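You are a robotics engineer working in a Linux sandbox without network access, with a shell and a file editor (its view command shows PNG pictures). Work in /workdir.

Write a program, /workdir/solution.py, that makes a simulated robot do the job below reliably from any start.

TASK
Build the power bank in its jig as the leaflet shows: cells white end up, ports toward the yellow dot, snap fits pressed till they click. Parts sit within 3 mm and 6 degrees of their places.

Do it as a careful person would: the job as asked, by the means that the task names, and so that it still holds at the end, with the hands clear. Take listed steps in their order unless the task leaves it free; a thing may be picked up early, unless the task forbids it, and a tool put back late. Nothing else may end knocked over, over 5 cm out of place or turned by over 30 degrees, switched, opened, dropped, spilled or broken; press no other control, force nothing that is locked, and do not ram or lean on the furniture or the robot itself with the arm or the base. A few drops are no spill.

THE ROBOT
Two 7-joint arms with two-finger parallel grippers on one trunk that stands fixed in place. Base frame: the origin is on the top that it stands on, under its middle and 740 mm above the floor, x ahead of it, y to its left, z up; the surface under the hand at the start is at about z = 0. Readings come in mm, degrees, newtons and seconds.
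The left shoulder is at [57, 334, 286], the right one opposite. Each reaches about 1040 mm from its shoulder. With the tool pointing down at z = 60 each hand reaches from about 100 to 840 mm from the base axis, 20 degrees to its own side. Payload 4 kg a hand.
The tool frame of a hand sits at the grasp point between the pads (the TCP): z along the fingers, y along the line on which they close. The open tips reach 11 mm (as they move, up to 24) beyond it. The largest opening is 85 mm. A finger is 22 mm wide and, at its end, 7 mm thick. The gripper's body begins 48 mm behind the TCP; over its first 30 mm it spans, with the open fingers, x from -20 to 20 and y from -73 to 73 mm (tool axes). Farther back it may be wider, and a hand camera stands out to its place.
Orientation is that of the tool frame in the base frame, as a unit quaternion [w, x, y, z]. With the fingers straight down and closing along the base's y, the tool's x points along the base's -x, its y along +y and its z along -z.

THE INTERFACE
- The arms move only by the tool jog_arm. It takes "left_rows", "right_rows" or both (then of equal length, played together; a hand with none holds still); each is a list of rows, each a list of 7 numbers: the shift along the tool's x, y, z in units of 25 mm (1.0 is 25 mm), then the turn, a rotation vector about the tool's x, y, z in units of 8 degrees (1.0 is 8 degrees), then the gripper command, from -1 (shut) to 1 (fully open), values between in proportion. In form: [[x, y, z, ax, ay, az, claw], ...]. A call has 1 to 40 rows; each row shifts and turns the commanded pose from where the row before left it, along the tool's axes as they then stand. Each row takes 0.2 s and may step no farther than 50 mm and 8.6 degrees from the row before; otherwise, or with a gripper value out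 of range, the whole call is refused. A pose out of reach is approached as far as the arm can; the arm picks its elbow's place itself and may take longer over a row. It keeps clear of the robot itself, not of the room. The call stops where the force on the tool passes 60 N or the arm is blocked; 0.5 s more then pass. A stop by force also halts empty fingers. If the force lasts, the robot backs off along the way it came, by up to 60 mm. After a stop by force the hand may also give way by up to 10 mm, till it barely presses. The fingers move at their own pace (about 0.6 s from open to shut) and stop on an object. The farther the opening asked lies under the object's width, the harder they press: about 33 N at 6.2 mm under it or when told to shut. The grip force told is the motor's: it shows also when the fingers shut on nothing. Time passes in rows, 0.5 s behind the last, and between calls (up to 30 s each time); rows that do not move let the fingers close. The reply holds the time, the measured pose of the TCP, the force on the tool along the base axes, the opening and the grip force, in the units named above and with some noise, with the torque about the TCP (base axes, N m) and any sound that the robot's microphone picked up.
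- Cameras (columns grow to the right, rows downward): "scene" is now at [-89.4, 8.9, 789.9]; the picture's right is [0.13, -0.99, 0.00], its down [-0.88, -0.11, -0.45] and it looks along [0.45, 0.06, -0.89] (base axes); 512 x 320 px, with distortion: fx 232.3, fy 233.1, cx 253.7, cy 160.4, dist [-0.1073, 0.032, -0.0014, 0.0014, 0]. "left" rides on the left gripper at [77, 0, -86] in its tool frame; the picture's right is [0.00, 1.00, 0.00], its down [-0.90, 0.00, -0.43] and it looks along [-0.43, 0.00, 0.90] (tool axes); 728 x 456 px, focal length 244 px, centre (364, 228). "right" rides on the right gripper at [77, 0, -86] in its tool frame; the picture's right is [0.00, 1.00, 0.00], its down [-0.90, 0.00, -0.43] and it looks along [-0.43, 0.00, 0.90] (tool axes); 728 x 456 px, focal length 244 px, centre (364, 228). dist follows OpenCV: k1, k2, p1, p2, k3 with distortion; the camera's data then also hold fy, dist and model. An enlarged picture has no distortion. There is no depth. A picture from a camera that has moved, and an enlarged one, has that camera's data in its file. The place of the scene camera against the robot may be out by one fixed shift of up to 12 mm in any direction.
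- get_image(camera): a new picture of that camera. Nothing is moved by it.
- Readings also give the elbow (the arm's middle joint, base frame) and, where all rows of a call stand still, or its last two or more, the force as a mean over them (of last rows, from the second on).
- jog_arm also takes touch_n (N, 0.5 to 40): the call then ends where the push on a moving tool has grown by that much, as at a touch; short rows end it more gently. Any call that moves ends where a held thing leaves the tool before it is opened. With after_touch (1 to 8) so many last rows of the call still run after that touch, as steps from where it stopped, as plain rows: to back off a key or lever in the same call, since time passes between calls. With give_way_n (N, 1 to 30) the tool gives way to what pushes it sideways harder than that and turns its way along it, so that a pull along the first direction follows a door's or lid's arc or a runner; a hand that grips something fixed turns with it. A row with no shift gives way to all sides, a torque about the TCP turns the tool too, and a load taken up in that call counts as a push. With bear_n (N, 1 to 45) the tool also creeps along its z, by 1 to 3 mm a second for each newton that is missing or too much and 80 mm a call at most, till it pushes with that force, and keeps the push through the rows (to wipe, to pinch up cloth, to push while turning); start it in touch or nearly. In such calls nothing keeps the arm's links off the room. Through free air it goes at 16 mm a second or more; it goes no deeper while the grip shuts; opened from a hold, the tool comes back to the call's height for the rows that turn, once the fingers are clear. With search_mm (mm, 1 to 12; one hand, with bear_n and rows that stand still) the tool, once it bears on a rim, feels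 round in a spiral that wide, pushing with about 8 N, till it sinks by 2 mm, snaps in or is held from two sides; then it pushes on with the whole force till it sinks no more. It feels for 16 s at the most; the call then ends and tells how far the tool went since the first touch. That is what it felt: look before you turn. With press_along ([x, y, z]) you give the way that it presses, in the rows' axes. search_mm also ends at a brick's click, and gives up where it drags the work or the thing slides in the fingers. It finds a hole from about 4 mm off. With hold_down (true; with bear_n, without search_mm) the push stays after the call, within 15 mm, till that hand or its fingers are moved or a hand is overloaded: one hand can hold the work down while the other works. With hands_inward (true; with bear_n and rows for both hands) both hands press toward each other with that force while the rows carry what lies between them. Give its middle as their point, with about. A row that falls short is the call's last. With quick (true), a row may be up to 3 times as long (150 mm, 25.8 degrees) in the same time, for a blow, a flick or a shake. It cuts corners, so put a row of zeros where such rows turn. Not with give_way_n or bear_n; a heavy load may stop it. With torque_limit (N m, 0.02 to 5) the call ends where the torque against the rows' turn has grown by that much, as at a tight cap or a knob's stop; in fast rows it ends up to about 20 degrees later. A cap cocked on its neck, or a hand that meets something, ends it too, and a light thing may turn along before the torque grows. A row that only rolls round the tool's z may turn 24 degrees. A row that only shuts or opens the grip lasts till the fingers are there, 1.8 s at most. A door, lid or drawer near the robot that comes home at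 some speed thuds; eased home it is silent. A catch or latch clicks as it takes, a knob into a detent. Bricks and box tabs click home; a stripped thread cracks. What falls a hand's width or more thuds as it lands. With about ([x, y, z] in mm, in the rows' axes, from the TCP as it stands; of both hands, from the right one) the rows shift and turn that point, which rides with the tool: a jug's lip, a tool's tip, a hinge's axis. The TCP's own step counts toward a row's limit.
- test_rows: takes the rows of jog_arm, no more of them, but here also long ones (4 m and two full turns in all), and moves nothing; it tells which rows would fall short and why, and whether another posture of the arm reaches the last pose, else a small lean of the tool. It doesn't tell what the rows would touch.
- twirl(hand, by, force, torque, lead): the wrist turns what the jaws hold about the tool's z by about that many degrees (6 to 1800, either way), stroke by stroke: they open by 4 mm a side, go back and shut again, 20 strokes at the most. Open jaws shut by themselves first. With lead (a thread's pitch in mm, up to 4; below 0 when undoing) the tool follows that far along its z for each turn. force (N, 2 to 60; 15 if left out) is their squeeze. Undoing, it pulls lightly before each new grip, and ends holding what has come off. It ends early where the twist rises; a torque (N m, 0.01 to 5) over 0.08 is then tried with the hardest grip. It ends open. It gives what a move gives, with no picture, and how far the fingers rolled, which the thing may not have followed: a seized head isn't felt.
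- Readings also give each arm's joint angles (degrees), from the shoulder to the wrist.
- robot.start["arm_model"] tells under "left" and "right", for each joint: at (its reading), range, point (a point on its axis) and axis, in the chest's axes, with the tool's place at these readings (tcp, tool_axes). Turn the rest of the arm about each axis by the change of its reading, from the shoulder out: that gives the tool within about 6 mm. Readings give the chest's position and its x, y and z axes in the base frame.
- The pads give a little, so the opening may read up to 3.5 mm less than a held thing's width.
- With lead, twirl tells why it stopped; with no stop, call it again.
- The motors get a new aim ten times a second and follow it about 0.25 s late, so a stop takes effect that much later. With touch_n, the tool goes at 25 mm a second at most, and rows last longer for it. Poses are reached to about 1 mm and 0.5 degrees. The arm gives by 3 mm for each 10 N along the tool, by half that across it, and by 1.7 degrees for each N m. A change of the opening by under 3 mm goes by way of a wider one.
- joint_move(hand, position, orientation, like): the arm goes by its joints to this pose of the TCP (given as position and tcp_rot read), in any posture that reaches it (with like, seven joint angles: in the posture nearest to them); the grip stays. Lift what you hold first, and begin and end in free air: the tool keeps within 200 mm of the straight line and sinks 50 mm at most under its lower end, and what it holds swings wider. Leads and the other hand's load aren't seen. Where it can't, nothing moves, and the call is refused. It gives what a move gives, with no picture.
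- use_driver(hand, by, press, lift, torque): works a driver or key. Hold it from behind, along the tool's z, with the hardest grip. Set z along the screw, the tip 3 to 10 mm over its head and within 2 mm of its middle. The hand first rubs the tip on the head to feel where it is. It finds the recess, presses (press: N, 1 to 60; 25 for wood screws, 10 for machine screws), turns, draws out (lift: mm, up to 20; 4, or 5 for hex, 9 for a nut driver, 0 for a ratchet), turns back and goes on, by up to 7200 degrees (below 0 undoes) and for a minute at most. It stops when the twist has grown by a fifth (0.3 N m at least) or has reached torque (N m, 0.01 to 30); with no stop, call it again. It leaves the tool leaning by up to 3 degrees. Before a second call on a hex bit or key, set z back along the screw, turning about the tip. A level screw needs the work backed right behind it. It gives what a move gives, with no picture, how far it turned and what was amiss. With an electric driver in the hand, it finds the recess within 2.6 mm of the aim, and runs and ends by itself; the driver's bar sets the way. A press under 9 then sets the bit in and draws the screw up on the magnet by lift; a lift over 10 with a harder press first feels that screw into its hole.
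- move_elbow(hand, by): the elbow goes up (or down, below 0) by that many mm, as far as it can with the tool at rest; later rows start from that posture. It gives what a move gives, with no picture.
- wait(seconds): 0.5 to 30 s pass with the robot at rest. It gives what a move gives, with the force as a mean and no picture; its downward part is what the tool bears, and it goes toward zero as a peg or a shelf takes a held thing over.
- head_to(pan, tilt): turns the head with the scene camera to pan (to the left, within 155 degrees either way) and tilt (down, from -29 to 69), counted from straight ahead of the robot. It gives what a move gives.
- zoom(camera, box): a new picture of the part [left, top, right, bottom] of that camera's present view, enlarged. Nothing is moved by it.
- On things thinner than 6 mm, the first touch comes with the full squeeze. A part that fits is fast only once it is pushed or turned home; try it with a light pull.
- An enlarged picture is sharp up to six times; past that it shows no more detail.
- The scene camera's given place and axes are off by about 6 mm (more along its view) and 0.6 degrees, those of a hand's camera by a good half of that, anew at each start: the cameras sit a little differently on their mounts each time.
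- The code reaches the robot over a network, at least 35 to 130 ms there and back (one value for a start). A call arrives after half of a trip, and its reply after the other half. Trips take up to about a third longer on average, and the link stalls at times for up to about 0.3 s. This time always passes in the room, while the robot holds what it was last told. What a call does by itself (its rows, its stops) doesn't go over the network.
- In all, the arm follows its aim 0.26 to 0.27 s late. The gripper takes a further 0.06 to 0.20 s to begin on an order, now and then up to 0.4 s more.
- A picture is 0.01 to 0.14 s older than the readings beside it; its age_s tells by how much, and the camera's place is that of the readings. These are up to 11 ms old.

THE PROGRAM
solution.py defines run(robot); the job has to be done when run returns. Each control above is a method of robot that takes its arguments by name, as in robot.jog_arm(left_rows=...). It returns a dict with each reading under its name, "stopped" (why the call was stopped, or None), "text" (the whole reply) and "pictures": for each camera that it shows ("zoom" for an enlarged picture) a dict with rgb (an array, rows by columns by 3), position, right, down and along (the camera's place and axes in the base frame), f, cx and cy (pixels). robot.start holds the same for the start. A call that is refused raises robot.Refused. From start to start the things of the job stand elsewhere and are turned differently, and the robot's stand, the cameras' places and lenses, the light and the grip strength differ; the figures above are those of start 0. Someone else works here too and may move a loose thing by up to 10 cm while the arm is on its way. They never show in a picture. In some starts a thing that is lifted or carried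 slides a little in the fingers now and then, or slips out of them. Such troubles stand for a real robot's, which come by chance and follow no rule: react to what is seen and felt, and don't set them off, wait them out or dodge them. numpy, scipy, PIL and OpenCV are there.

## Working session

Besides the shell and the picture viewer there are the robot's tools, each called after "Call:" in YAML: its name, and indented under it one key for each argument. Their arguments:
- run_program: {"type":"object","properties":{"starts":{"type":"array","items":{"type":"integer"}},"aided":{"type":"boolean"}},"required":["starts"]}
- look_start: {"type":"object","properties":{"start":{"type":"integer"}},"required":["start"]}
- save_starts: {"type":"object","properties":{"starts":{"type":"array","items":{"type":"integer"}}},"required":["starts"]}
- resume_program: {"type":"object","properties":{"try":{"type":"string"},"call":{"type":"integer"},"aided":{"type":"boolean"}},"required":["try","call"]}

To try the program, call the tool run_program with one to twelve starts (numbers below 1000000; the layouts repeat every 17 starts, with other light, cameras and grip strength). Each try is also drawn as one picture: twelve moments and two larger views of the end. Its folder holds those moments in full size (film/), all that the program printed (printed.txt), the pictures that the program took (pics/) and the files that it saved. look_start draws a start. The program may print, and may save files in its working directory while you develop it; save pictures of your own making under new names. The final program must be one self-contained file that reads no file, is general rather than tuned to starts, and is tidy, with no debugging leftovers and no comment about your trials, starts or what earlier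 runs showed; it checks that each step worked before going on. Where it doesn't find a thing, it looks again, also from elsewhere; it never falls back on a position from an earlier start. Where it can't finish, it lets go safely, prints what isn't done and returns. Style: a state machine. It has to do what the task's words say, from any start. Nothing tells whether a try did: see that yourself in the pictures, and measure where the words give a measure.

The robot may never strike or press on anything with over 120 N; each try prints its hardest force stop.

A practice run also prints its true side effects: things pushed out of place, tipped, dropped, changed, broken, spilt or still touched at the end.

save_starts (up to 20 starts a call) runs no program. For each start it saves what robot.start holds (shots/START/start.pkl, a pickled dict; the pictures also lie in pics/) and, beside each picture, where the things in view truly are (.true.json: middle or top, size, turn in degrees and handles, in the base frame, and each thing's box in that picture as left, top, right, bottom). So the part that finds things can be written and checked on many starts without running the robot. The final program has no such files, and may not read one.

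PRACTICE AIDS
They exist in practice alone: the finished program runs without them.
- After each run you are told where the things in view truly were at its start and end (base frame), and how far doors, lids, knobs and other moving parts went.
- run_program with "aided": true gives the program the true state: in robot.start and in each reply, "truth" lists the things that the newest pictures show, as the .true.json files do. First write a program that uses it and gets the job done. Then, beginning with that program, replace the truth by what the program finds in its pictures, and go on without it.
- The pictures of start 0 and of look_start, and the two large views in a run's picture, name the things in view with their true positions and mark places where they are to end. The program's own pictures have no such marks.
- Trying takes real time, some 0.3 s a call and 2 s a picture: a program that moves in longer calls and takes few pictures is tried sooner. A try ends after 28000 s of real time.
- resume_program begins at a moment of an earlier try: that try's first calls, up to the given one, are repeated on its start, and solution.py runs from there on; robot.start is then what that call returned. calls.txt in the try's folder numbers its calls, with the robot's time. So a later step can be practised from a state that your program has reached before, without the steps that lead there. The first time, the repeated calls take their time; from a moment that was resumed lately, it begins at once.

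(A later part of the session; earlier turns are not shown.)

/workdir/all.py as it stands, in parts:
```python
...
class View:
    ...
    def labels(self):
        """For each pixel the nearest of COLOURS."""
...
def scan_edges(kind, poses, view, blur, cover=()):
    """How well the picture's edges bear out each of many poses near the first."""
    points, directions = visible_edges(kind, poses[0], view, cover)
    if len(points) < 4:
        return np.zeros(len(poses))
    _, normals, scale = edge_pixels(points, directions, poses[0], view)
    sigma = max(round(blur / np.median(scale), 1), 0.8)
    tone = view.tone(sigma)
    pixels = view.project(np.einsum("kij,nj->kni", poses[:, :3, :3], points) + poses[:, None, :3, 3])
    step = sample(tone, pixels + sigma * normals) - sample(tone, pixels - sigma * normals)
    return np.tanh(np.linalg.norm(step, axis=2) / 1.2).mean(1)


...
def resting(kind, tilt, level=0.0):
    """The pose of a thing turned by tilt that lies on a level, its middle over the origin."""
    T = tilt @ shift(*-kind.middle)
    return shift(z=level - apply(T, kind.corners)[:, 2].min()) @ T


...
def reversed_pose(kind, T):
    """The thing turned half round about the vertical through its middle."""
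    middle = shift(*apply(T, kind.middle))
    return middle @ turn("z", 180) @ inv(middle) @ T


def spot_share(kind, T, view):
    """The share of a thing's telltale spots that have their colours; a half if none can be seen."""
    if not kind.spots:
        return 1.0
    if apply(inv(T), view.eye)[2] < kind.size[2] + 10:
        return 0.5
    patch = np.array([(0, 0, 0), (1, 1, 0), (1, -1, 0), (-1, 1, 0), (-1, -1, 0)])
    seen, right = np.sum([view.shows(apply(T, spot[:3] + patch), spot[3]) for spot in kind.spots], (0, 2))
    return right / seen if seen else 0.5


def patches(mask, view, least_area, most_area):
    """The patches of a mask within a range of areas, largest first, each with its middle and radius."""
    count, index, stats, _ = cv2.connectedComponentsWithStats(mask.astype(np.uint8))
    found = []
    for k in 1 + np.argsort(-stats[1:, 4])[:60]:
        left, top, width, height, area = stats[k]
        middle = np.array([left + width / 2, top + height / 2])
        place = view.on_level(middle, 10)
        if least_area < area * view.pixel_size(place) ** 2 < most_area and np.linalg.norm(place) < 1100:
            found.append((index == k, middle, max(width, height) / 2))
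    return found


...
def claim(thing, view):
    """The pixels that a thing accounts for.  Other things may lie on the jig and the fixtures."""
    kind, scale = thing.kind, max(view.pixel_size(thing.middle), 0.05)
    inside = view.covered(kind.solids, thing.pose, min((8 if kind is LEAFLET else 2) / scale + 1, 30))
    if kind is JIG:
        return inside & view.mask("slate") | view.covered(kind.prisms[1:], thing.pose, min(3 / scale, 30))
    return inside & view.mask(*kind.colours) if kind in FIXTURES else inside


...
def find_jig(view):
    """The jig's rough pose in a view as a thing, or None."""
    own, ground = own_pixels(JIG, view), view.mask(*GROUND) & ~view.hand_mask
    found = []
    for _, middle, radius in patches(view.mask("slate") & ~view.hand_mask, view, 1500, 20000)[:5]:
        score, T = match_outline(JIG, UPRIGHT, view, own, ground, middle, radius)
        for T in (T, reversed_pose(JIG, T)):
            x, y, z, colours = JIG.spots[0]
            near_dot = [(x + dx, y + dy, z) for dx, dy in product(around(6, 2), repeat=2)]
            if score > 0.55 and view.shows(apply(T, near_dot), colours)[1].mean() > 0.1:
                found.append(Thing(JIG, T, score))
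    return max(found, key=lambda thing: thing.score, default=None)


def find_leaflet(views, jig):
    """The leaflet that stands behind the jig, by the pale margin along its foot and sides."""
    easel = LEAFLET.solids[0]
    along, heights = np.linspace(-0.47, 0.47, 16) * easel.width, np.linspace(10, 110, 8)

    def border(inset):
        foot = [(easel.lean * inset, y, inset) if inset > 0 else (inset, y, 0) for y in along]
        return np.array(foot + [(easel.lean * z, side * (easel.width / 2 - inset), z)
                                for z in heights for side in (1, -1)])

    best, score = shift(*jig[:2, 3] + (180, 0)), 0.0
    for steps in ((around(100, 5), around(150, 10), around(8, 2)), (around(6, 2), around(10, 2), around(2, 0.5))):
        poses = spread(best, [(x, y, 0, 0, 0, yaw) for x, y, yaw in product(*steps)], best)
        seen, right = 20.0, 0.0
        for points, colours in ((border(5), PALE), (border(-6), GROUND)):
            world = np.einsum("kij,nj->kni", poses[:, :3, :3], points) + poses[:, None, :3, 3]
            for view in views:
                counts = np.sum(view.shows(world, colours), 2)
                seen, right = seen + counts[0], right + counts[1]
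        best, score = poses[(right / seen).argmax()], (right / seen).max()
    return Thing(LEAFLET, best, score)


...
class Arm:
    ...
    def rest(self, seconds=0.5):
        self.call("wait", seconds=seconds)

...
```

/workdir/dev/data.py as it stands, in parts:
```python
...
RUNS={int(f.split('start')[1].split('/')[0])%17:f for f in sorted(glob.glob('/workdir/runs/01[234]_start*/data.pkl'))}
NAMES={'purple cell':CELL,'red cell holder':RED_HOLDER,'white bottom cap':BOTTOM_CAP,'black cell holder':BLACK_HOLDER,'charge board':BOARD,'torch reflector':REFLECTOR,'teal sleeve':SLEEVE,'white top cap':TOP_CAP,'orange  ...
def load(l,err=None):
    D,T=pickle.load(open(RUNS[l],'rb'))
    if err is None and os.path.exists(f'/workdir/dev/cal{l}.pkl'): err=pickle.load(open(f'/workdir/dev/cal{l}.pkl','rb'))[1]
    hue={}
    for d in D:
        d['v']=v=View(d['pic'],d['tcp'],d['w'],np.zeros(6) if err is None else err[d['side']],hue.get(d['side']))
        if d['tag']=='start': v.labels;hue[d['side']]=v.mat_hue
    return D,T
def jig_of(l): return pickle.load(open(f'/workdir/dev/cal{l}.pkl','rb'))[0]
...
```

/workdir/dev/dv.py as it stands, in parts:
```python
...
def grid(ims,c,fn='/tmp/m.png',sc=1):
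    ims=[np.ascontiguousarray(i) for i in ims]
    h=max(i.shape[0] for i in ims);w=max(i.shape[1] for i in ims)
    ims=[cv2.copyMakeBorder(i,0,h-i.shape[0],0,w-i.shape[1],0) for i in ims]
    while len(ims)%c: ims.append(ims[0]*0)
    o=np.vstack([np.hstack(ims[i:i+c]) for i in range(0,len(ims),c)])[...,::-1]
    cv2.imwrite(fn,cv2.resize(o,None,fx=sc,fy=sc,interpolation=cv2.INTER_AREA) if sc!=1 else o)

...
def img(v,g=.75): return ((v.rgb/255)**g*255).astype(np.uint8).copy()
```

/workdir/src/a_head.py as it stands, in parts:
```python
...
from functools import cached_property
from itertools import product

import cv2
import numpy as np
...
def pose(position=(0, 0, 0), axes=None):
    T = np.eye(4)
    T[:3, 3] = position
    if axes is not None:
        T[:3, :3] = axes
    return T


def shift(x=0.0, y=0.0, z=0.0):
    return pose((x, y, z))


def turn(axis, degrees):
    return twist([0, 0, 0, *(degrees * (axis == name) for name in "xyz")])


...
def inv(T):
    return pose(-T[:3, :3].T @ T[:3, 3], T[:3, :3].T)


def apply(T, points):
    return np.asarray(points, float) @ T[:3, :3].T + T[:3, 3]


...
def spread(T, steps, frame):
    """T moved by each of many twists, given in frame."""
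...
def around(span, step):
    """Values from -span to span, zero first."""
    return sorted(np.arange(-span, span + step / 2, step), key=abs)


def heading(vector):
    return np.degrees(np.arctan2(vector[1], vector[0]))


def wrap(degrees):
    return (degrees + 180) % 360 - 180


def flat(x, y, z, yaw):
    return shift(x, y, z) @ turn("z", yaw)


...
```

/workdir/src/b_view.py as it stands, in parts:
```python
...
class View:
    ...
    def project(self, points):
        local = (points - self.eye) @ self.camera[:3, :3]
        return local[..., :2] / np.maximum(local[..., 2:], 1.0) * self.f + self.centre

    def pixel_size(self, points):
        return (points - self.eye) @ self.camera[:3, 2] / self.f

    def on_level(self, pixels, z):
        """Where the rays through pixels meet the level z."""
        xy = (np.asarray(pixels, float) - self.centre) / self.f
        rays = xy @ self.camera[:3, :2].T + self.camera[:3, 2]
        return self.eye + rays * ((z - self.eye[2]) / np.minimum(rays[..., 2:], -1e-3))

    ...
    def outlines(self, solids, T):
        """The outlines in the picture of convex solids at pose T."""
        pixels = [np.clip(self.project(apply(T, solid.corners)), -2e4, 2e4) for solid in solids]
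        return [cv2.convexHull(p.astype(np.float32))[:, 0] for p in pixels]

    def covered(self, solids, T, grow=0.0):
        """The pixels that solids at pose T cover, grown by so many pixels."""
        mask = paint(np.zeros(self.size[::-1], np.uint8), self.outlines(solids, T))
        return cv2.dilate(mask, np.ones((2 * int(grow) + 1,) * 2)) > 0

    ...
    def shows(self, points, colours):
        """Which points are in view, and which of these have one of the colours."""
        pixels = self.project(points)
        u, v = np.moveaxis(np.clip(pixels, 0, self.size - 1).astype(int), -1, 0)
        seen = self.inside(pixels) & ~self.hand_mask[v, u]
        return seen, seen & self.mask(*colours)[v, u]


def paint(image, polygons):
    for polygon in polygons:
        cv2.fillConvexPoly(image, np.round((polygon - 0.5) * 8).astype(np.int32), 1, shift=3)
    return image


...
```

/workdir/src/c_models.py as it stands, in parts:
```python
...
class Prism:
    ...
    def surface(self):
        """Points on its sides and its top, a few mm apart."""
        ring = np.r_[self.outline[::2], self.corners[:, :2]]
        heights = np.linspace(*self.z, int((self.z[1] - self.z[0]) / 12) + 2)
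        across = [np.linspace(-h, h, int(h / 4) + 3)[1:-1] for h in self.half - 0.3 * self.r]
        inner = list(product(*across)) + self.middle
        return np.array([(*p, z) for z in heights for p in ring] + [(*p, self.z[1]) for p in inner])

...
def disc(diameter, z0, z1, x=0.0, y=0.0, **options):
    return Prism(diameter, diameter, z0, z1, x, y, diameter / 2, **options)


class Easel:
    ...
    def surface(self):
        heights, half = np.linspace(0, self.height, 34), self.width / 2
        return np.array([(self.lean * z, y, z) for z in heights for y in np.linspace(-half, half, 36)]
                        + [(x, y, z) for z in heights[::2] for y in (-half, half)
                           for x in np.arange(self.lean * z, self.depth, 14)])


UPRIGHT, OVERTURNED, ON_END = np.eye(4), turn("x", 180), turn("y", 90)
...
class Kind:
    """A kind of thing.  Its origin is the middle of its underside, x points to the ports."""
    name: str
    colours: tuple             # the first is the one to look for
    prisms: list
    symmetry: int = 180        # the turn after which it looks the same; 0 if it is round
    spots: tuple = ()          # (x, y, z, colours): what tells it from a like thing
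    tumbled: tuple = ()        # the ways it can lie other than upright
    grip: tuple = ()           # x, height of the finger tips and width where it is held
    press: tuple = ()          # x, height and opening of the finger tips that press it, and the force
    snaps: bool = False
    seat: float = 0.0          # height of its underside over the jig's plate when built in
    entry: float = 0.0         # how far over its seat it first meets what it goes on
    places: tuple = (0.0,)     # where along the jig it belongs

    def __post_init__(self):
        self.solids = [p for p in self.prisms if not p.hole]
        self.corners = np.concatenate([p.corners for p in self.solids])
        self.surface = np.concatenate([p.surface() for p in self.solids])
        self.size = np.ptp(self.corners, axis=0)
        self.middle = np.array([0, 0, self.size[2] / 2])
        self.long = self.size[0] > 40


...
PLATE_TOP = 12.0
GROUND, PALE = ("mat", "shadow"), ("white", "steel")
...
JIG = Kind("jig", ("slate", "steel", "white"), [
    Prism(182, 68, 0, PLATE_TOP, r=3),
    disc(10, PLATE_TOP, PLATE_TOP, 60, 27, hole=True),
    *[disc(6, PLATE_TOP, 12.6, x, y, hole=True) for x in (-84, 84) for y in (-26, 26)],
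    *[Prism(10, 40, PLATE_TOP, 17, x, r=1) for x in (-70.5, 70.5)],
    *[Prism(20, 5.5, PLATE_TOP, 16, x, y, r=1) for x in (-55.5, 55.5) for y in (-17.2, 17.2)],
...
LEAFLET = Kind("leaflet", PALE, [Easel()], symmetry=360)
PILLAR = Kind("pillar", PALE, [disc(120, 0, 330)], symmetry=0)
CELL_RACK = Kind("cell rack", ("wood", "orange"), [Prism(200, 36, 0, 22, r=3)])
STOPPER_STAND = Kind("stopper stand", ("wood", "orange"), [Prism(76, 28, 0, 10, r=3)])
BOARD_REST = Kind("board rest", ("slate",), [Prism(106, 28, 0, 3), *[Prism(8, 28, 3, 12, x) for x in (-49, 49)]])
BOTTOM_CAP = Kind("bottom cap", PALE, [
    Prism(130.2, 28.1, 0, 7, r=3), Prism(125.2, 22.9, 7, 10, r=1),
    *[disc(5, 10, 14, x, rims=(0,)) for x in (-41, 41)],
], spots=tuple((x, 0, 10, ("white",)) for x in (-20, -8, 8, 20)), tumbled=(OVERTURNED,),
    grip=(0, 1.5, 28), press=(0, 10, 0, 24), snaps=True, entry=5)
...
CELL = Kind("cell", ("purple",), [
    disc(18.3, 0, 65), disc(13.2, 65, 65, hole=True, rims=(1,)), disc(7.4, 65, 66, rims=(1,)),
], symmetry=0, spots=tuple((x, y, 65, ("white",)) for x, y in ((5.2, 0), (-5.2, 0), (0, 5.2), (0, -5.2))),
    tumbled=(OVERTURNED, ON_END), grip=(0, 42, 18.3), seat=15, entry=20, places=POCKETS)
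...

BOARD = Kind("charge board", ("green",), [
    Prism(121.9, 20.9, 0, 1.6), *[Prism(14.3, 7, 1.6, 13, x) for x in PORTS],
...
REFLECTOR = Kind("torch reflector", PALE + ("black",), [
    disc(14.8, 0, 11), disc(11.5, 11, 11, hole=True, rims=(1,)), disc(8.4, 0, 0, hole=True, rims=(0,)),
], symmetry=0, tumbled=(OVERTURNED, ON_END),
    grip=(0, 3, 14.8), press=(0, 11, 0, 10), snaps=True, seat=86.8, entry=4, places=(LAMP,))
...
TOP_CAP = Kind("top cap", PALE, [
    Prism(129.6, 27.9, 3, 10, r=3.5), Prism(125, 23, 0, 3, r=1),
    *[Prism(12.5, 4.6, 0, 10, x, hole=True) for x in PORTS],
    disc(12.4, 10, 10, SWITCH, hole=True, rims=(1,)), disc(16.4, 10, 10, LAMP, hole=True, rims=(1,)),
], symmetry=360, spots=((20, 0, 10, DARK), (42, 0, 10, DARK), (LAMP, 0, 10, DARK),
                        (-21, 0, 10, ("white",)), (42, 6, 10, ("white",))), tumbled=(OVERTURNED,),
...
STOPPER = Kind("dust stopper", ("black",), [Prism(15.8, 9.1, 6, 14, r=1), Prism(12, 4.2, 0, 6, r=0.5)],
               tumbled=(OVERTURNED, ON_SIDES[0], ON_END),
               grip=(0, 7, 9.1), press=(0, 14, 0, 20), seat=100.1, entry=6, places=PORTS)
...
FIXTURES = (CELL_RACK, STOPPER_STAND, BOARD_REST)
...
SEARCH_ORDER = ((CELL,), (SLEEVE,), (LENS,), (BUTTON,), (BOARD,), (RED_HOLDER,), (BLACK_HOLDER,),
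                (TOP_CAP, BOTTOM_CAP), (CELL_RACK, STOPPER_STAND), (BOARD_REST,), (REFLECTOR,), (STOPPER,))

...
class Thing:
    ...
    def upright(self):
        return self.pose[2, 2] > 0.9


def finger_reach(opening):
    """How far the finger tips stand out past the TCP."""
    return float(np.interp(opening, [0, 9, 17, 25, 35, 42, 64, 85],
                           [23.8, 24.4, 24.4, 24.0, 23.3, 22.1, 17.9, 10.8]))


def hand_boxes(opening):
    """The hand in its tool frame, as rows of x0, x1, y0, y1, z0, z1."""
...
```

View /tmp/m.png

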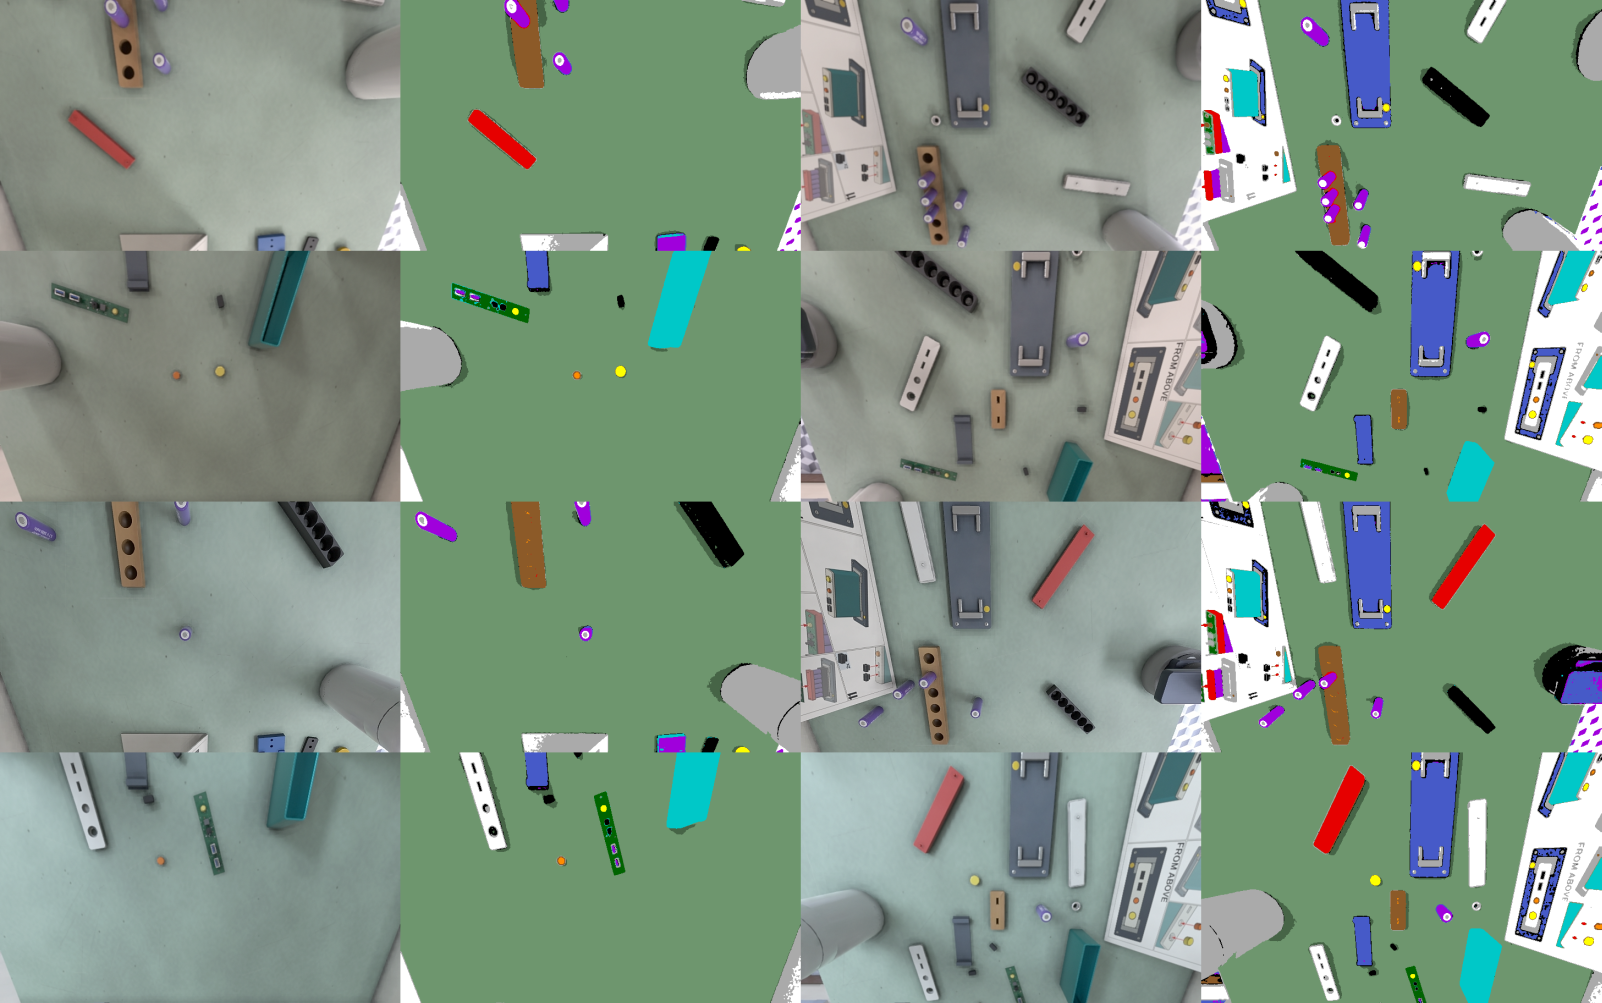

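```bash
cd /workdir && cat dev/x.py | head -30; cat > src/e_find.py <<'E'
# ------------------------------------------------------------------ finding things by outline

def resting(kind, tilt, level=0.0):
    """The pose of a thing turned by tilt that lies on a level, its middle over the origin."""
    T = tilt @ shift(*-kind.middle)
    return shift(z=level - apply(T, kind.corners)[:, 2].min()) @ T


def reversed_pose(kind, T):
    """The thing turned half round about the vertical through its middle."""
    middle = shift(*apply(T, kind.middle))
    return middle @ turn("z", 180) @ inv(middle) @ T


class Evidence:
    """How each pixel of a view speaks for or against a kind of thing.

    A score is 1 where the whole outline has the kind's colours and nothing around it has.
    """
    UNSEEN = 0.4

    def __init__(self, kind, view, taken):
        self.view = view
        mask, ground = view.mask(*kind.colours) & ~taken, view.mask(*GROUND) & ~view.hand_mask
        holes, _ = ndimage.label(~mask)
        areas = np.bincount(holes.ravel())
        bare = np.bincount(holes.ravel(), ground.ravel()) > 0.5 * areas
        small = areas * view.pixel_size(view.on_level(view.size / 2, 0)) ** 2 < 450
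        self.own = (mask | (small & (~bare | kind.long))[holes]) & ~view.hand_mask
        self.merit = np.select([self.own, ground, taken], [1, -1, self.UNSEEN]).astype(np.float32) - self.UNSEEN

    def _window(self, kind, near, radius, size):
        """The part of the picture around a pixel, no finer than the kind needs."""
        zoom = min(1.0, size / (1.8 if kind.size.max() > 40 else 0.5))
        reach = radius + 0.65 * np.linalg.norm(kind.size) / size + 8 / zoom
        corner, side = np.floor(near - reach), int(2 * reach * zoom) + 2
        warp = np.float32(np.c_[zoom * np.eye(2), (0.5 - corner) * zoom - 0.5])
        return corner, zoom, [cv2.warpAffine(image.astype(np.float32), warp, (side, side))
                              for image in (self.merit, self.own)]

    def match(self, kind, rest, near, radius):
        """The score and pose of the best place near a pixel for a thing that lies like rest."""
        view, height = self.view, apply(rest, kind.middle)[2]
        size = max(float(view.pixel_size(view.on_level(near, height))), 0.02)
        corner, zoom, (merit, own) = self._window(kind, near, radius, size)
        rim = int(np.clip(3 * zoom / size, 2, 5))
        spill = 0.8 if kind.size.max() > 40 else 1.3

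        def place(yaw, pixel, radius):
            x, y, _ = view.on_level(pixel, height)
            polygons = [(p - pixel) * zoom for p in view.outlines(kind.solids, flat(x, y, 0, yaw) @ rest)]
            anchor = np.ceil(-np.concatenate(polygons).min(0).clip(max=0)) + rim + 1
            shape = (np.concatenate(polygons).max(0).clip(min=0) + anchor + rim + 2).astype(int)
            low, high = ((pixel - corner + way * radius) * zoom + way + 0.5 for way in (-1, 1))
            low, high = np.clip([low, high + 1], 0, len(own)).astype(int)
            if shape.max() > 2 * len(own) or (high <= low).any():
                return -1.0, yaw, pixel
            body = paint(np.zeros(shape[::-1], np.float32), [p + anchor + 0.5 for p in polygons])
            ring = cv2.dilate(body, np.ones((2 * rim + 1,) * 2)) - body
            options = dict(anchor=tuple(anchor.astype(int)), borderType=cv2.BORDER_CONSTANT)
            score = (cv2.filter2D(merit, -1, body / body.sum(), **options)
                     - cv2.filter2D(own, -1, spill * ring / ring.sum(), **options))
            _, value, _, at = cv2.minMaxLoc(score[low[1]:high[1], low[0]:high[0]])
            return value + self.UNSEEN, yaw, (low + at + 0.5) / zoom + corner

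        round_on_top = not kind.symmetry and abs(rest[2, 2]) > 0.9
        step = 7.5 if kind.size.max() > 40 else 20
        full = 180 if abs(rest[2, 2]) > 0.9 or kind is not STOPPER else 360
        yaws = [0] if round_on_top else np.arange(0, full, step)
        _, yaw, pixel = max((place(yaw, near, radius) for yaw in yaws), key=itemgetter(0))
        yaws = [0] if round_on_top else yaw + step * np.linspace(-0.8, 0.8, 9)
        score, yaw, pixel = max((place(yaw, pixel, 8 / size) for yaw in yaws), key=itemgetter(0))
        x, y, _ = view.on_level(pixel, height)
        return score, flat(x, y, 0, yaw) @ rest

    def rate(self, thing):
        """The score of a thing just where it is."""
        body = self.view.covered(thing.kind.solids, thing.pose)
        ring = self.view.covered(thing.kind.solids, thing.pose, 2 + 2 / self.view.scale_at(thing.middle)) & ~body
        return self.UNSEEN + self.merit[body].mean() - self.own[ring].mean() if body.any() and ring.any() else 0.0

    def best_thing(self, kinds, near, radius, level):
        """The likeliest thing of these kinds near a pixel.  Upright is tried first."""
        found = []
        for tumbled in (False, True):
            for kind in kinds:
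                for tilt in kind.tumbled if tumbled else (UPRIGHT,):
                    score, T = self.match(kind, resting(kind, tilt, level), near, radius)
                    for T in (T, reversed_pose(kind, T))[:1 + bool(kind.spots)]:
                        share = spot_share(kind, T, self.view)
                        found.append(Thing(kind, T, score * (0.6 + 0.4 * share) - 0.08 * tumbled))
            best = max(found, key=attrgetter("score"))
            if best.score > 0.7:
                break
        return best


def spot_share(kind, T, view):
    """The share of a thing's telltale spots that have their colours; a half if none can be seen."""
    if not kind.spots:
        return 1.0
    if apply(inv(T), view.eye)[2] < kind.size[2] + 10:
        return 0.5
    patch = np.array([(0, 0, 0), (1, 1, 0), (1, -1, 0), (-1, 1, 0), (-1, -1, 0)])
    seen, right = np.sum([view.shows(apply(T, spot[:3] + patch), spot[3]) for spot in kind.spots], (0, 2))
    return right / seen if seen else 0.5


def patches(mask, view, height, areas, allowed=None):
    """The patches of a mask within a range of areas, largest first, each with its middle and radius."""
    _, index, stats, _ = cv2.connectedComponentsWithStats(mask.astype(np.uint8))
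    found = []
    for k in 1 + np.argsort(-stats[1:, 4])[:200]:
        left, top, width, tall, area = stats[k]
        middle = np.array([left + width / 2, top + tall / 2])
        place = view.on_level(middle, height)
        if areas[0] < area * view.pixel_size(place) ** 2 < areas[1] and (allowed is None or allowed(place)):
            found.append((index == k, middle, max(width, tall) / 2))
    return found


def claim(thing, view):
    """The pixels that a thing accounts for.  Other things may lie on the jig and the fixtures."""
    kind, scale = thing.kind, view.scale_at(thing.middle)
    if view.pixel_size(thing.corners).max() <= 0:
        return np.zeros_like(view.hand_mask)
    inside = view.covered(kind.solids, thing.pose, min((8 if kind in (LEAFLET, PILLAR) else 2) / scale + 1, 30))
    if kind is JIG:
        return inside & view.mask("slate") | view.covered(kind.prisms[1:], thing.pose, min(3 / scale, 30))
    return inside & view.mask(*kind.colours) if kind in FIXTURES else inside


def claims(things, view):
    return np.logical_or.reduce([view.hand_mask] + [claim(thing, view) for thing in things])


def find_things(view, known, allowed, groups=SEARCH_ORDER, level=0.0):
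    """The things that a view shows at allowed places besides the known ones, taken to lie on that level."""
    taken, found = claims(known, view), []
    thin = np.ones((int(np.clip(2.5 / view.scale_at(view.on_level(view.size / 2, level)), 2, 12)),) * 2, np.uint8)
    for kinds in groups:
        kind = kinds[0]
        short, medium, long = np.sort(kind.size)
        areas = (0.15 * long * short, (9 if long > 40 else 3.5) * long * medium)
        height = level + kind.middle[2]
        seeds = cv2.morphologyEx((view.mask(*kind.colours) & ~taken).astype(np.uint8), cv2.MORPH_OPEN, thin)
        queue = patches(seeds, view, height, areas, allowed)[:12]
        while queue:
            patch, middle, radius = queue.pop(0)
            if (patch & ~taken).sum() < 0.3 * patch.sum():
                continue
            thing = Evidence(kind, view, taken).best_thing(kinds, middle, radius, level)
            pixels = claim(thing, view)
            if thing.score > 0.45 and (pixels & patch & ~taken).sum() > 0.15 * patch.sum():
                found.append(thing)
                taken |= pixels
                if kind is CELL:
                    queue += patches(patch & ~taken, view, height, areas, allowed)
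    return found


def bare_share(thing, view):
    """The share of a thing's outline where the view shows the bare ground; None if it is not in view."""
    if view.shows(thing.surface[::3], ())[0].mean() < 0.35:
        return None
    inside = view.covered(thing.kind.solids, thing.pose) & ~view.hand_mask
    return (inside & view.mask(*GROUND)).sum() / max(inside.sum(), 1)


def find_jig(view):
    """The jig's rough pose in a view as a thing, or None."""
    evidence = Evidence(JIG, view, ~view.mask(*JIG.colours, *GROUND, "black") | view.hand_mask)
    x, y, z, colours = JIG.spots[0]
    near_dot = [(x + dx, y + dy, z) for dx, dy in product(around(6, 2), repeat=2)]
    found = []
    for _, middle, radius in patches(view.mask("slate") & ~view.hand_mask, view, 10, (1500, 20000),
                                     lambda place: np.linalg.norm(place) < 900)[:5]:
        score, T = evidence.match(JIG, UPRIGHT, middle, 1.5 * radius)
        for T in (T, reversed_pose(JIG, T)):
            if score > 0.7 and view.shows(apply(T, near_dot), colours)[1].mean() > 0.1:
                found.append(Thing(JIG, T, score))
    return max(found, key=attrgetter("score"), default=None)


def find_leaflet(views, jig):
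    """The leaflet that stands behind the jig, by the pale margin along its foot and sides."""
    easel = LEAFLET.solids[0]
    along, heights = np.linspace(-0.47, 0.47, 16) * easel.width, np.linspace(10, 110, 8)

    def border(inset):
        foot = [(easel.lean * inset, y, inset) if inset > 0 else (inset, y, 0) for y in along]
        return np.array(foot + [(easel.lean * z, side * (easel.width / 2 - inset), z)
                                for z in heights for side in (1, -1)])

    best, score = shift(*jig[:2, 3] + (180, 0)), 0.0
    for steps in ((around(100, 5), around(150, 10), around(8, 2)), (around(6, 2), around(10, 2), around(2, 0.5))):
        poses = spread(best, [(x, y, 0, 0, 0, yaw) for x, y, yaw in product(*steps)], best)
        seen, right = 20.0, 0.0
        for points, colours in ((border(5), PALE), (border(-6), GROUND)):
            world = np.einsum("kij,nj->kni", poses[:, :3, :3], points) + poses[:, None, :3, 3]
            for view in views:
                counts = np.sum(view.shows(world, colours), 2)
                seen, right = seen + counts[0], right + counts[1]
        best, score = poses[(right / seen).argmax()], (right / seen).max()
    return Thing(LEAFLET, best, score)


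E
cat > src/f_bench.py <<'E'
# ------------------------------------------------------------------ what is known of the bench

def distance_to_boxes(points, boxes):
    """How near points come to boxes, given as rows of x0, x1, y0, y1, z0, z1; 40 mm at most."""
    points = points[np.all((points > boxes[:, ::2].min(0) - 40) & (points < boxes[:, 1::2].max(0) + 40), 1)]
    outside = np.maximum(np.maximum(boxes[:, ::2] - points[:, None], points[:, None] - boxes[:, 1::2]), 0)
    return float(np.sqrt((outside ** 2).sum(2).min(initial=40.0 ** 2)))


def box_corners(boxes):
    return np.array([corner for box in boxes for corner in product(box[:2], box[2:4], box[4:])])


def bounding_box(points):
    return np.c_[points.min(0), points.max(0)].reshape(1, 6)


class Bench:
    """The jig, the parts built into it, the loose things around it and the walls."""
    GRID, RANGE = 10.0, 570.0

    def __init__(self, jig, views):
        self.jig = jig
        self.plate = jig.pose @ shift(z=PLATE_TOP)
        self.fixed = [jig, find_leaflet(views, jig.pose), *[Thing(PILLAR, shift(x, y)) for x, y in PILLARS]]
        self.built, self.loose = [], []
        self._map_floor(views)
        for view in views:
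            self.update(view)

    def _map_floor(self, views):
        """Finds how far the mat goes.  Its edge counts as a wall, except on the robot's side."""
        self.origin = np.array([-100.0, self.plate[1, 3] - 900])
        places = np.moveaxis(np.mgrid[:110, :180], 0, -1) * self.GRID + self.origin
        points = np.dstack([places, np.zeros(places.shape[:2])])
        floor = np.zeros(places.shape[:2], bool)
        for view in views:
            pixels = view.project(points)
            u, v = np.moveaxis(np.clip(pixels, 0, view.size - 1).astype(int), -1, 0)
            floor |= view.inside(pixels) & (view.mask(*GROUND) | claims(self.fixed[:2], view))[v, u]
        floor = ndimage.binary_closing(ndimage.binary_opening(floor), np.ones((3, 3)), iterations=4)
        regions, _ = ndimage.label(ndimage.binary_fill_holes(floor))
        self.floor = regions == regions[self._cell(self.plate[:3, 3])]
        edge = places[ndimage.binary_dilation(self.floor) & ~self.floor & (places[..., 0] > 150)]
        self.walls = np.array([(x, y, z) for x, y in edge for z in range(0, 500, 25)]).reshape(-1, 3)

    def _cell(self, place):
        return tuple(np.clip(np.round((place[:2] - self.origin) / self.GRID), 0, (109, 179)).astype(int))

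    def holds(self, place):
        """Whether a part of the kit may be at a place."""
        return self.floor[self._cell(place)] and np.linalg.norm(place[:2] - self.plate[:2, 3]) < self.RANGE

    def update(self, view, groups=SEARCH_ORDER, level=0.0):
        """Forgets what a view shows to be gone and adds what is new in it."""
        for thing in list(self.loose):
            bare = bare_share(thing, view) or 0.0
            if bare > 0.8:
                self.loose.remove(thing)
            elif bare > 0.25:
                thing.score = min(thing.score, 0.45)
        sure = [thing for thing in self.loose if thing.score > 0.72]
        for new in find_things(view, self.fixed + self.built + sure, self.holds, groups, level):
            group = next(kinds for kinds in SEARCH_ORDER if new.kind in kinds)
            twins = [thing for thing in self.loose if thing.kind in group and thing.overlaps(new)]
            if all(new.score > thing.score for thing in twins):
                self.loose = [thing for thing in self.loose if thing not in twins] + [new]

    def parts(self, kind):
        return [thing for thing in self.loose if thing.kind is kind]

    def others(self, thing=None):
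        return [other for other in self.fixed + self.built + self.loose if other is not thing]

    def obstacles(self, but=None):
        """Points on everything but one thing."""
        return np.concatenate([self.walls] + [thing.surface for thing in self.others(but)])


E
python3 - <<'E'
import re
def sub(f,a,b):
    s=open(f).read();assert a in s,(f,a);open(f,'w').write(s.replace(a,b))
sub('src/a_head.py','from itertools import product\n','from itertools import product\nfrom operator import attrgetter, itemgetter\n')
sub('src/b_view.py','''    def on_level(self, pixels, z):''','''    def scale_at(self, point):
        return max(float(self.pixel_size(point)), 0.05)

    def on_level(self, pixels, z):''')
f='src/c_models.py'
sub(f,'BOARD = Kind("charge board", ("green",), [','BOARD = Kind("charge board", ("green", "teal"), [')
sub(f,'(TOP_CAP, BOTTOM_CAP), (CELL_RACK, STOPPER_STAND), (BOARD_REST,), (REFLECTOR,), (STOPPER,))','(TOP_CAP, BOTTOM_CAP), (CELL_RACK,), (STOPPER_STAND,), (BOARD_REST,), (REFLECTOR,), (STOPPER,))')
sub(f,'PILLAR = Kind("pillar", PALE, [disc(120, 0, 330)], symmetry=0)\n','PILLAR = Kind("pillar of the robot", PALE, [disc(120, 0, 330)], symmetry=0)\nPILLARS = ((57, 334), (57, -334), (-15, 0))\n')
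sub(f,'''        return self.pose[2, 2] > 0.9
''','''        return self.pose[2, 2] > 0.9

    def overlaps(self, other):
        """Whether two sightings are so near that they must be of one thing."""
        reach = 12 if self.upright and other.upright else 0.4 * self.kind.size.max() + 6
        offset = apply(inv(self.pose), other.middle) - self.kind.middle
        if self.kind.long:
            return abs(offset[0]) < 0.7 * self.kind.size[0] and np.linalg.norm(offset[1:]) < 20
        return np.linalg.norm(offset[:2] if self.upright else offset) < reach
''')
sub(f,'name: str\n    colours: tuple             # the first is the one to look for','name: str\n    colours: tuple')
E
cat > dev/t.py <<'E'
from data import *
ims=[];L=[int(a) for a in sys.argv[1:]] or sorted(RUNS)
for l in L:
    D,TR=load(l);J=jig_of(l);V=[d['v'] for d in D if d['tag']=='survey']
    t=time.time();B=Bench(Thing(JIG,J),V);lf=B.fixed[1];F=B.loose
    print('==',l,'leaflet',(lf.pose[:2,3]-J[:2,3]).round(),round(heading(lf.pose[:3,0]),1),round(lf.score,2),'time',round(time.time()-t,1),[(f.kind.name[-4:],round(float(f.score),2)) for f in F if f.kind in FIXTURES])
    pickle.dump([(f.kind.name,f.pose,f.score) for f in F],open(f'/workdir/dev/found{l}.pkl','wb'))
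    for v in V:
        im=img(v)
        for th in B.others():
            for p in v.outlines(th.kind.solids,th.pose): cv2.polylines(im,[p.round().astype(np.int32)],True,(255,0,0),1)
            if th in F: cv2.putText(im,'%s %.2f%s'%(th.kind.name[-6:],th.score,'' if th.upright else ' T'),tuple((v.project(th.middle)+8).astype(int).tolist()),0,.4,(255,255,0))
        for u in v.project(B.walls[B.walls[:,2]==0]): cv2.circle(im,tuple(u.astype(int).tolist()),2,(0,0,255),-1)
        ims.append(im)
    used=set()
    for tt in TR:
        if tt['name'] not in NAMES: continue
        k=NAMES[tt['name']];c=[(f.score,np.linalg.norm(f.middle[:2]-tt['centre'][:2]),f) for f in F if f.kind is k and np.linalg.norm(f.middle[:2]-tt['centre'][:2])<20]
        if not c: print('   MISS',tt);continue
        s,dist,f=max(c,key=lambda x:x[0]);dy=wrap(heading(f.pose[:3,0])-tt['yaw']-180);used.add(f)
        if k.symmetry==180: dy=wrap(2*dy)/2
        if s<.6 or dist>4 or not f.upright or (k.symmetry and abs(dy)>(4 if k.long else 25)): print('   weak',k.name,tt['centre'],tt['tilt'],'score %.2f dist %.1f dyaw %.0f'%(s,dist,dy),f.upright)
    print('   extra',[(f.kind.name[-7:],f.middle[:2].round().astype(int).tolist(),round(float(f.score),2),'' if f.upright else 'T') for f in F if f not in used and f.kind not in FIXTURES])
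if len(L)<3: grid(ims,2)
E
python3 dev/t.py 3
```

```text
np.set_printoptions(precision=1,suppress=True,linewidth=170)
def run(robot):
    R=dict(robot.start);a=Arm(robot,'right',R);oc=a.call;Q=[1]
    def call(c,**k):
        r=oc(c,**k)
        if c!='zoom' and (not Q[0] or r.get('heard')): print(c[:3],a.now[:3,3],round(a.aim[2,3],1),np.array(r.get('right_mean force',r.get('right_force'))),r.get('heard',''),r['stopped'] and r['stopped'][20:160] or '')
        return r
    a.call=call
    def tops(): 
        r=oc('zoom',camera='right',box=[164,0,564,250]);print([(t['name'][-6:],t['centre'],t['foot_top_z'],t['tilt']) for t in r['truth'] if t['centre'][2]>115])
    a.opening=0;a.place_at(a.aim);base=tool_down(380,-70,175,-90);a.follow(a.course(a.aim,base,a.present_twist()));tops()
    still=lambda n:[[0]*6+[a.claw]]*n
    for dy in (-40,-8,42):
        print('== own',dy);a.place_at(shift(y=dy)@base);a.feel(shift(z=-40)@a.aim,2,1.2);Q[0]=0;f=np.zeros(3)
        for i in range(8):
            g=shift(.2*f[0],.2*f[1],-1.6)@a.aim;rows=a.rows([g],2)+still(3);a.aim=g;a.jog(rows);f=a.reading('mean force')
        Q[0]=1;a.follow([shift(y=dy)@base],8);tops()
    for dy,opt in ((7,dict(bear_n=25)),(7,dict(bear_n=25,give_way_n=1)),(-55,dict(bear_n=25,give_way_n=2))):
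        print('==',opt);a.place_at(shift(y=dy)@base);a.feel(shift(z=-40)@a.aim,2,2);Q[0]=0
        try: r=a.jog(still(10),**opt);print([l for l in r['text'].splitlines() if not l.startswith(('left','right','chest','head'))]);a.rest()
        except Trouble as e: print(e)
        Q[0]=1;a.lose_aim();a.follow([shift(z=20)@a.aim],8) if 0 else a.jog(a.rows([shift(z=25)@a.aim],8));a.lose_aim();tops()
== 3 leaflet [160.   0.] 0.5 0.79 time 15.1 [('rack', 0.67), ('tand', 0.78), ('rest', 0.72)]
   weak cell [578.0, 460.0, 33.0] 0 score 0.82 dist 4.0 dyaw 72 True
   weak cell [460.0, 372.0, 37.0] 0 score 0.47 dist 3.0 dyaw 164 True
   weak cell [109.0, 162.0, 33.0] 0 score 0.69 dist 4.3 dyaw -98 True
   MISS {'name': 'dust stopper', 'centre': [456.0, -2.0, 7.0], 'size': [16.0, 9.0, 14.0], 'yaw': -83.0, 'tilt': 0, 'foot_top_z': [0.0, 14.0]}
   extra [('flector', [373, 70], 0.47, ''), ('stopper', [247, -135], 0.45, ''), ('cell', [-64, -125], 0.5, 'T'), ('flector', [375, 26], 0.72, '')]
```

View /tmp/m.png

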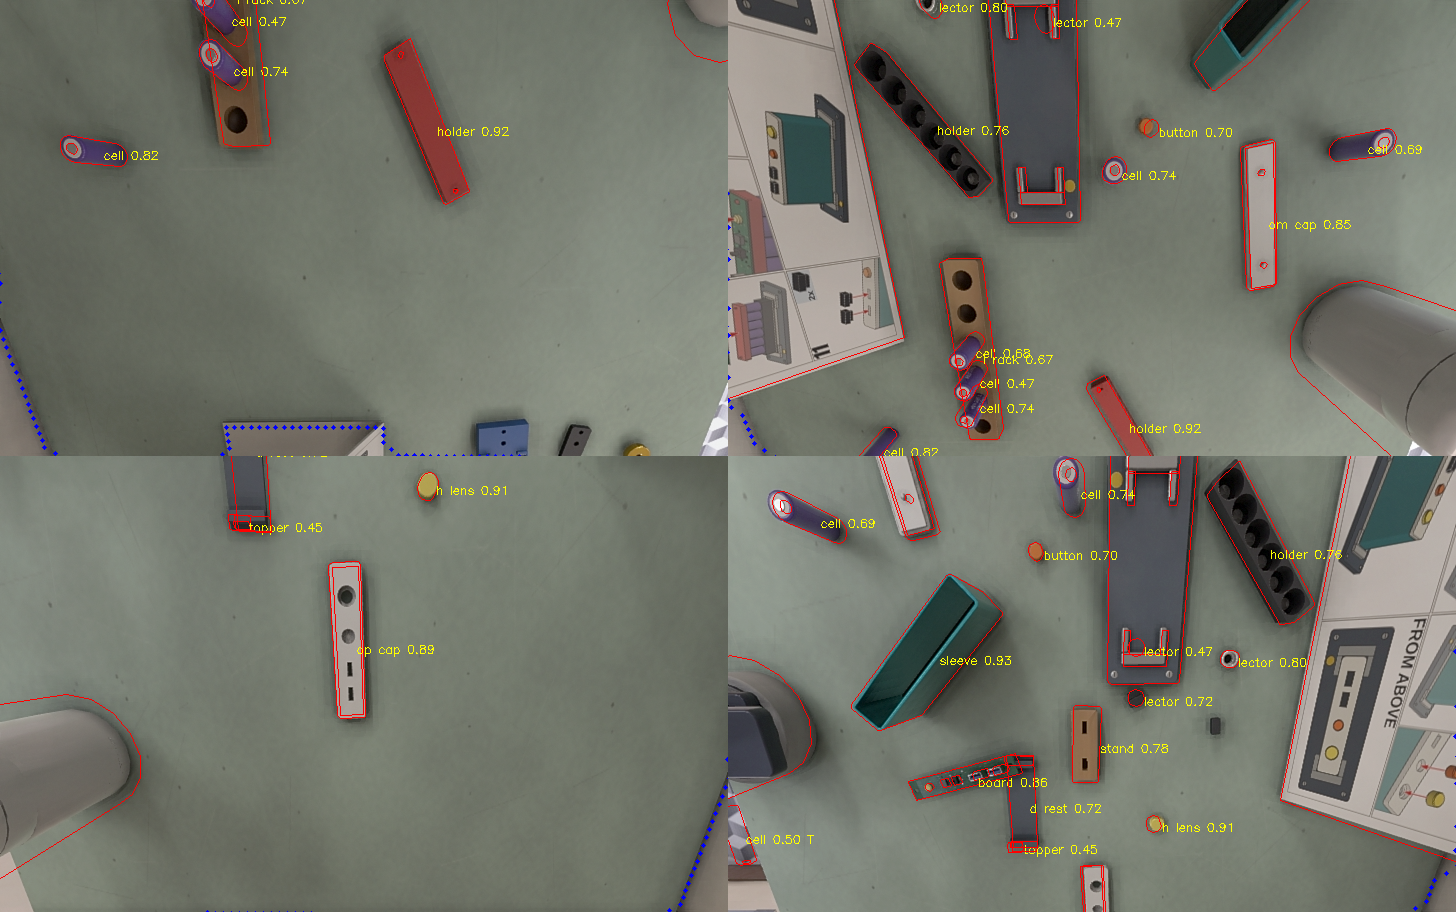

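```bash
cd /workdir && cat > dev/u.py <<'E'
from data import *
D,TR=load(3);J=jig_of(3);V=[d['v'] for d in D if d['tag']=='survey'];v=V[3]
taken=claims([Thing(JIG,J)],v)
c=v.project(np.array([456,-2,7.]))
e=Evidence(STOPPER,v,taken)
for tilt in (UPRIGHT,)+STOPPER.tumbled:
    s,T=e.match(STOPPER,resting(STOPPER,tilt),c,10);print(s,T[:3,3])
u,w=c.astype(int);print(v.labels[w-14:w+14,u-10:u+10]);print(v.light[w-3:w+3,u-3:u+3],v.hue[w,u])
E
python3 dev/u.py
```

```text
0.305936099588871 [457.54  -0.85   0.  ]
0.34272302836179735 [458.42   0.14  14.  ]
0.09160306453704836 [451.17   4.64   4.55]
0.41390453800559046 [457.53  -7.7    7.9 ]
[[0 0 0 0 0 0 0 0 0 0 0 0 0 0 0 0 0 0 0 0]
 [0 0 0 0 0 0 0 0 0 0 0 0 0 0 0 0 0 0 0 0]
 [0 0 0 0 0 0 0 0 0 0 0 0 0 0 0 0 0 0 0 0]
 [0 0 0 0 0 0 0 0 0 0 0 0 0 0 0 0 0 0 0 0]
 [0 0 0 0 0 0 0 0 0 0 1 1 1 1 1 1 0 0 0 0]
 [0 0 0 0 0 0 0 1 1 1 4 4 4 4 4 1 1 0 0 0]
 [0 0 0 0 0 0 0 1 1 4 4 4 4 4 4 4 1 1 0 0]
 [0 0 0 0 0 0 0 1 4 4 4 4 4 4 4 4 4 1 0 0]
 [0 0 0 0 0 0 0 1 4 4 4 4 4 4 4 4 4 4 0 0]
 [0 0 0 0 0 0 0 1 4 4 4 4 4 4 4 4 4 4 0 0]
 [0 0 0 0 0 0 0 1 4 4 4 4 4 4 4 4 4 4 1 0]
 [0 0 0 0 0 0 0 1 4 4 4 4 4 4 4 4 4 4 4 0]
 [0 0 0 0 0 0 0 1 4 4 4 4 4 4 4 4 4 4 1 0]
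 [0 0 0 0 0 0 0 1 4 4 4 4 4 4 4 4 4 4 1 0]
 [0 0 0 0 0 0 0 1 4 4 4 4 4 4 4 4 4 4 1 0]
 [0 0 0 0 0 0 0 1 4 4 4 4 4 4 4 4 4 4 1 0]
 [0 0 0 0 0 0 0 1 4 4 4 4 4 4 4 4 4 1 0 0]
 [0 0 0 0 0 0 0 1 4 4 4 4 4 4 4 4 4 1 0 0]
 [0 0 0 0 0 0 0 1 4 4 4 4 4 4 4 4 4 1 0 0]
 [0 0 0 0 0 0 0 1 4 4 4 4 4 4 4 4 1 1 0 0]
 [0 0 0 0 0 0 0 0 1 4 4 4 4 4 4 1 1 1 0 0]
 [0 0 0 0 0 0 0 0 1 1 1 1 1 1 1 1 1 0 0 0]
 [0 0 0 0 0 0 0 0 0 0 0 0 0 1 0 0 0 0 0 0]
 [0 0 0 0 0 0 0 0 0 0 0 0 1 0 0 0 0 0 0 0]
 [0 0 0 0 0 0 0 0 0 0 0 0 1 0 0 0 0 0 0 0]
 [0 0 0 0 0 0 0 0 0 0 0 0 0 0 0 0 0 0 0 0]
 [0 0 0 0 0 0 0 0 0 0 0 0 0 0 0 0 0 0 0 0]
 [0 0 0 0 0 0 0 0 0 0 0 0 0 0 0 0 0 0 0 0]]
[[-0.87 -1.1  -0.91 -0.9  -0.92 -0.92]
 [-0.86 -1.1  -0.92 -0.9  -0.92 -0.92]
 [-0.85 -1.09 -0.91 -0.9  -0.92 -0.92]
 [-0.86 -1.09 -0.93 -0.92 -0.93 -0.92]
 [-0.86 -1.11 -0.95 -0.93 -0.94 -0.92]
 [-0.86 -1.12 -0.96 -0.93 -0.95 -0.94]] [0.08 0.11]
```

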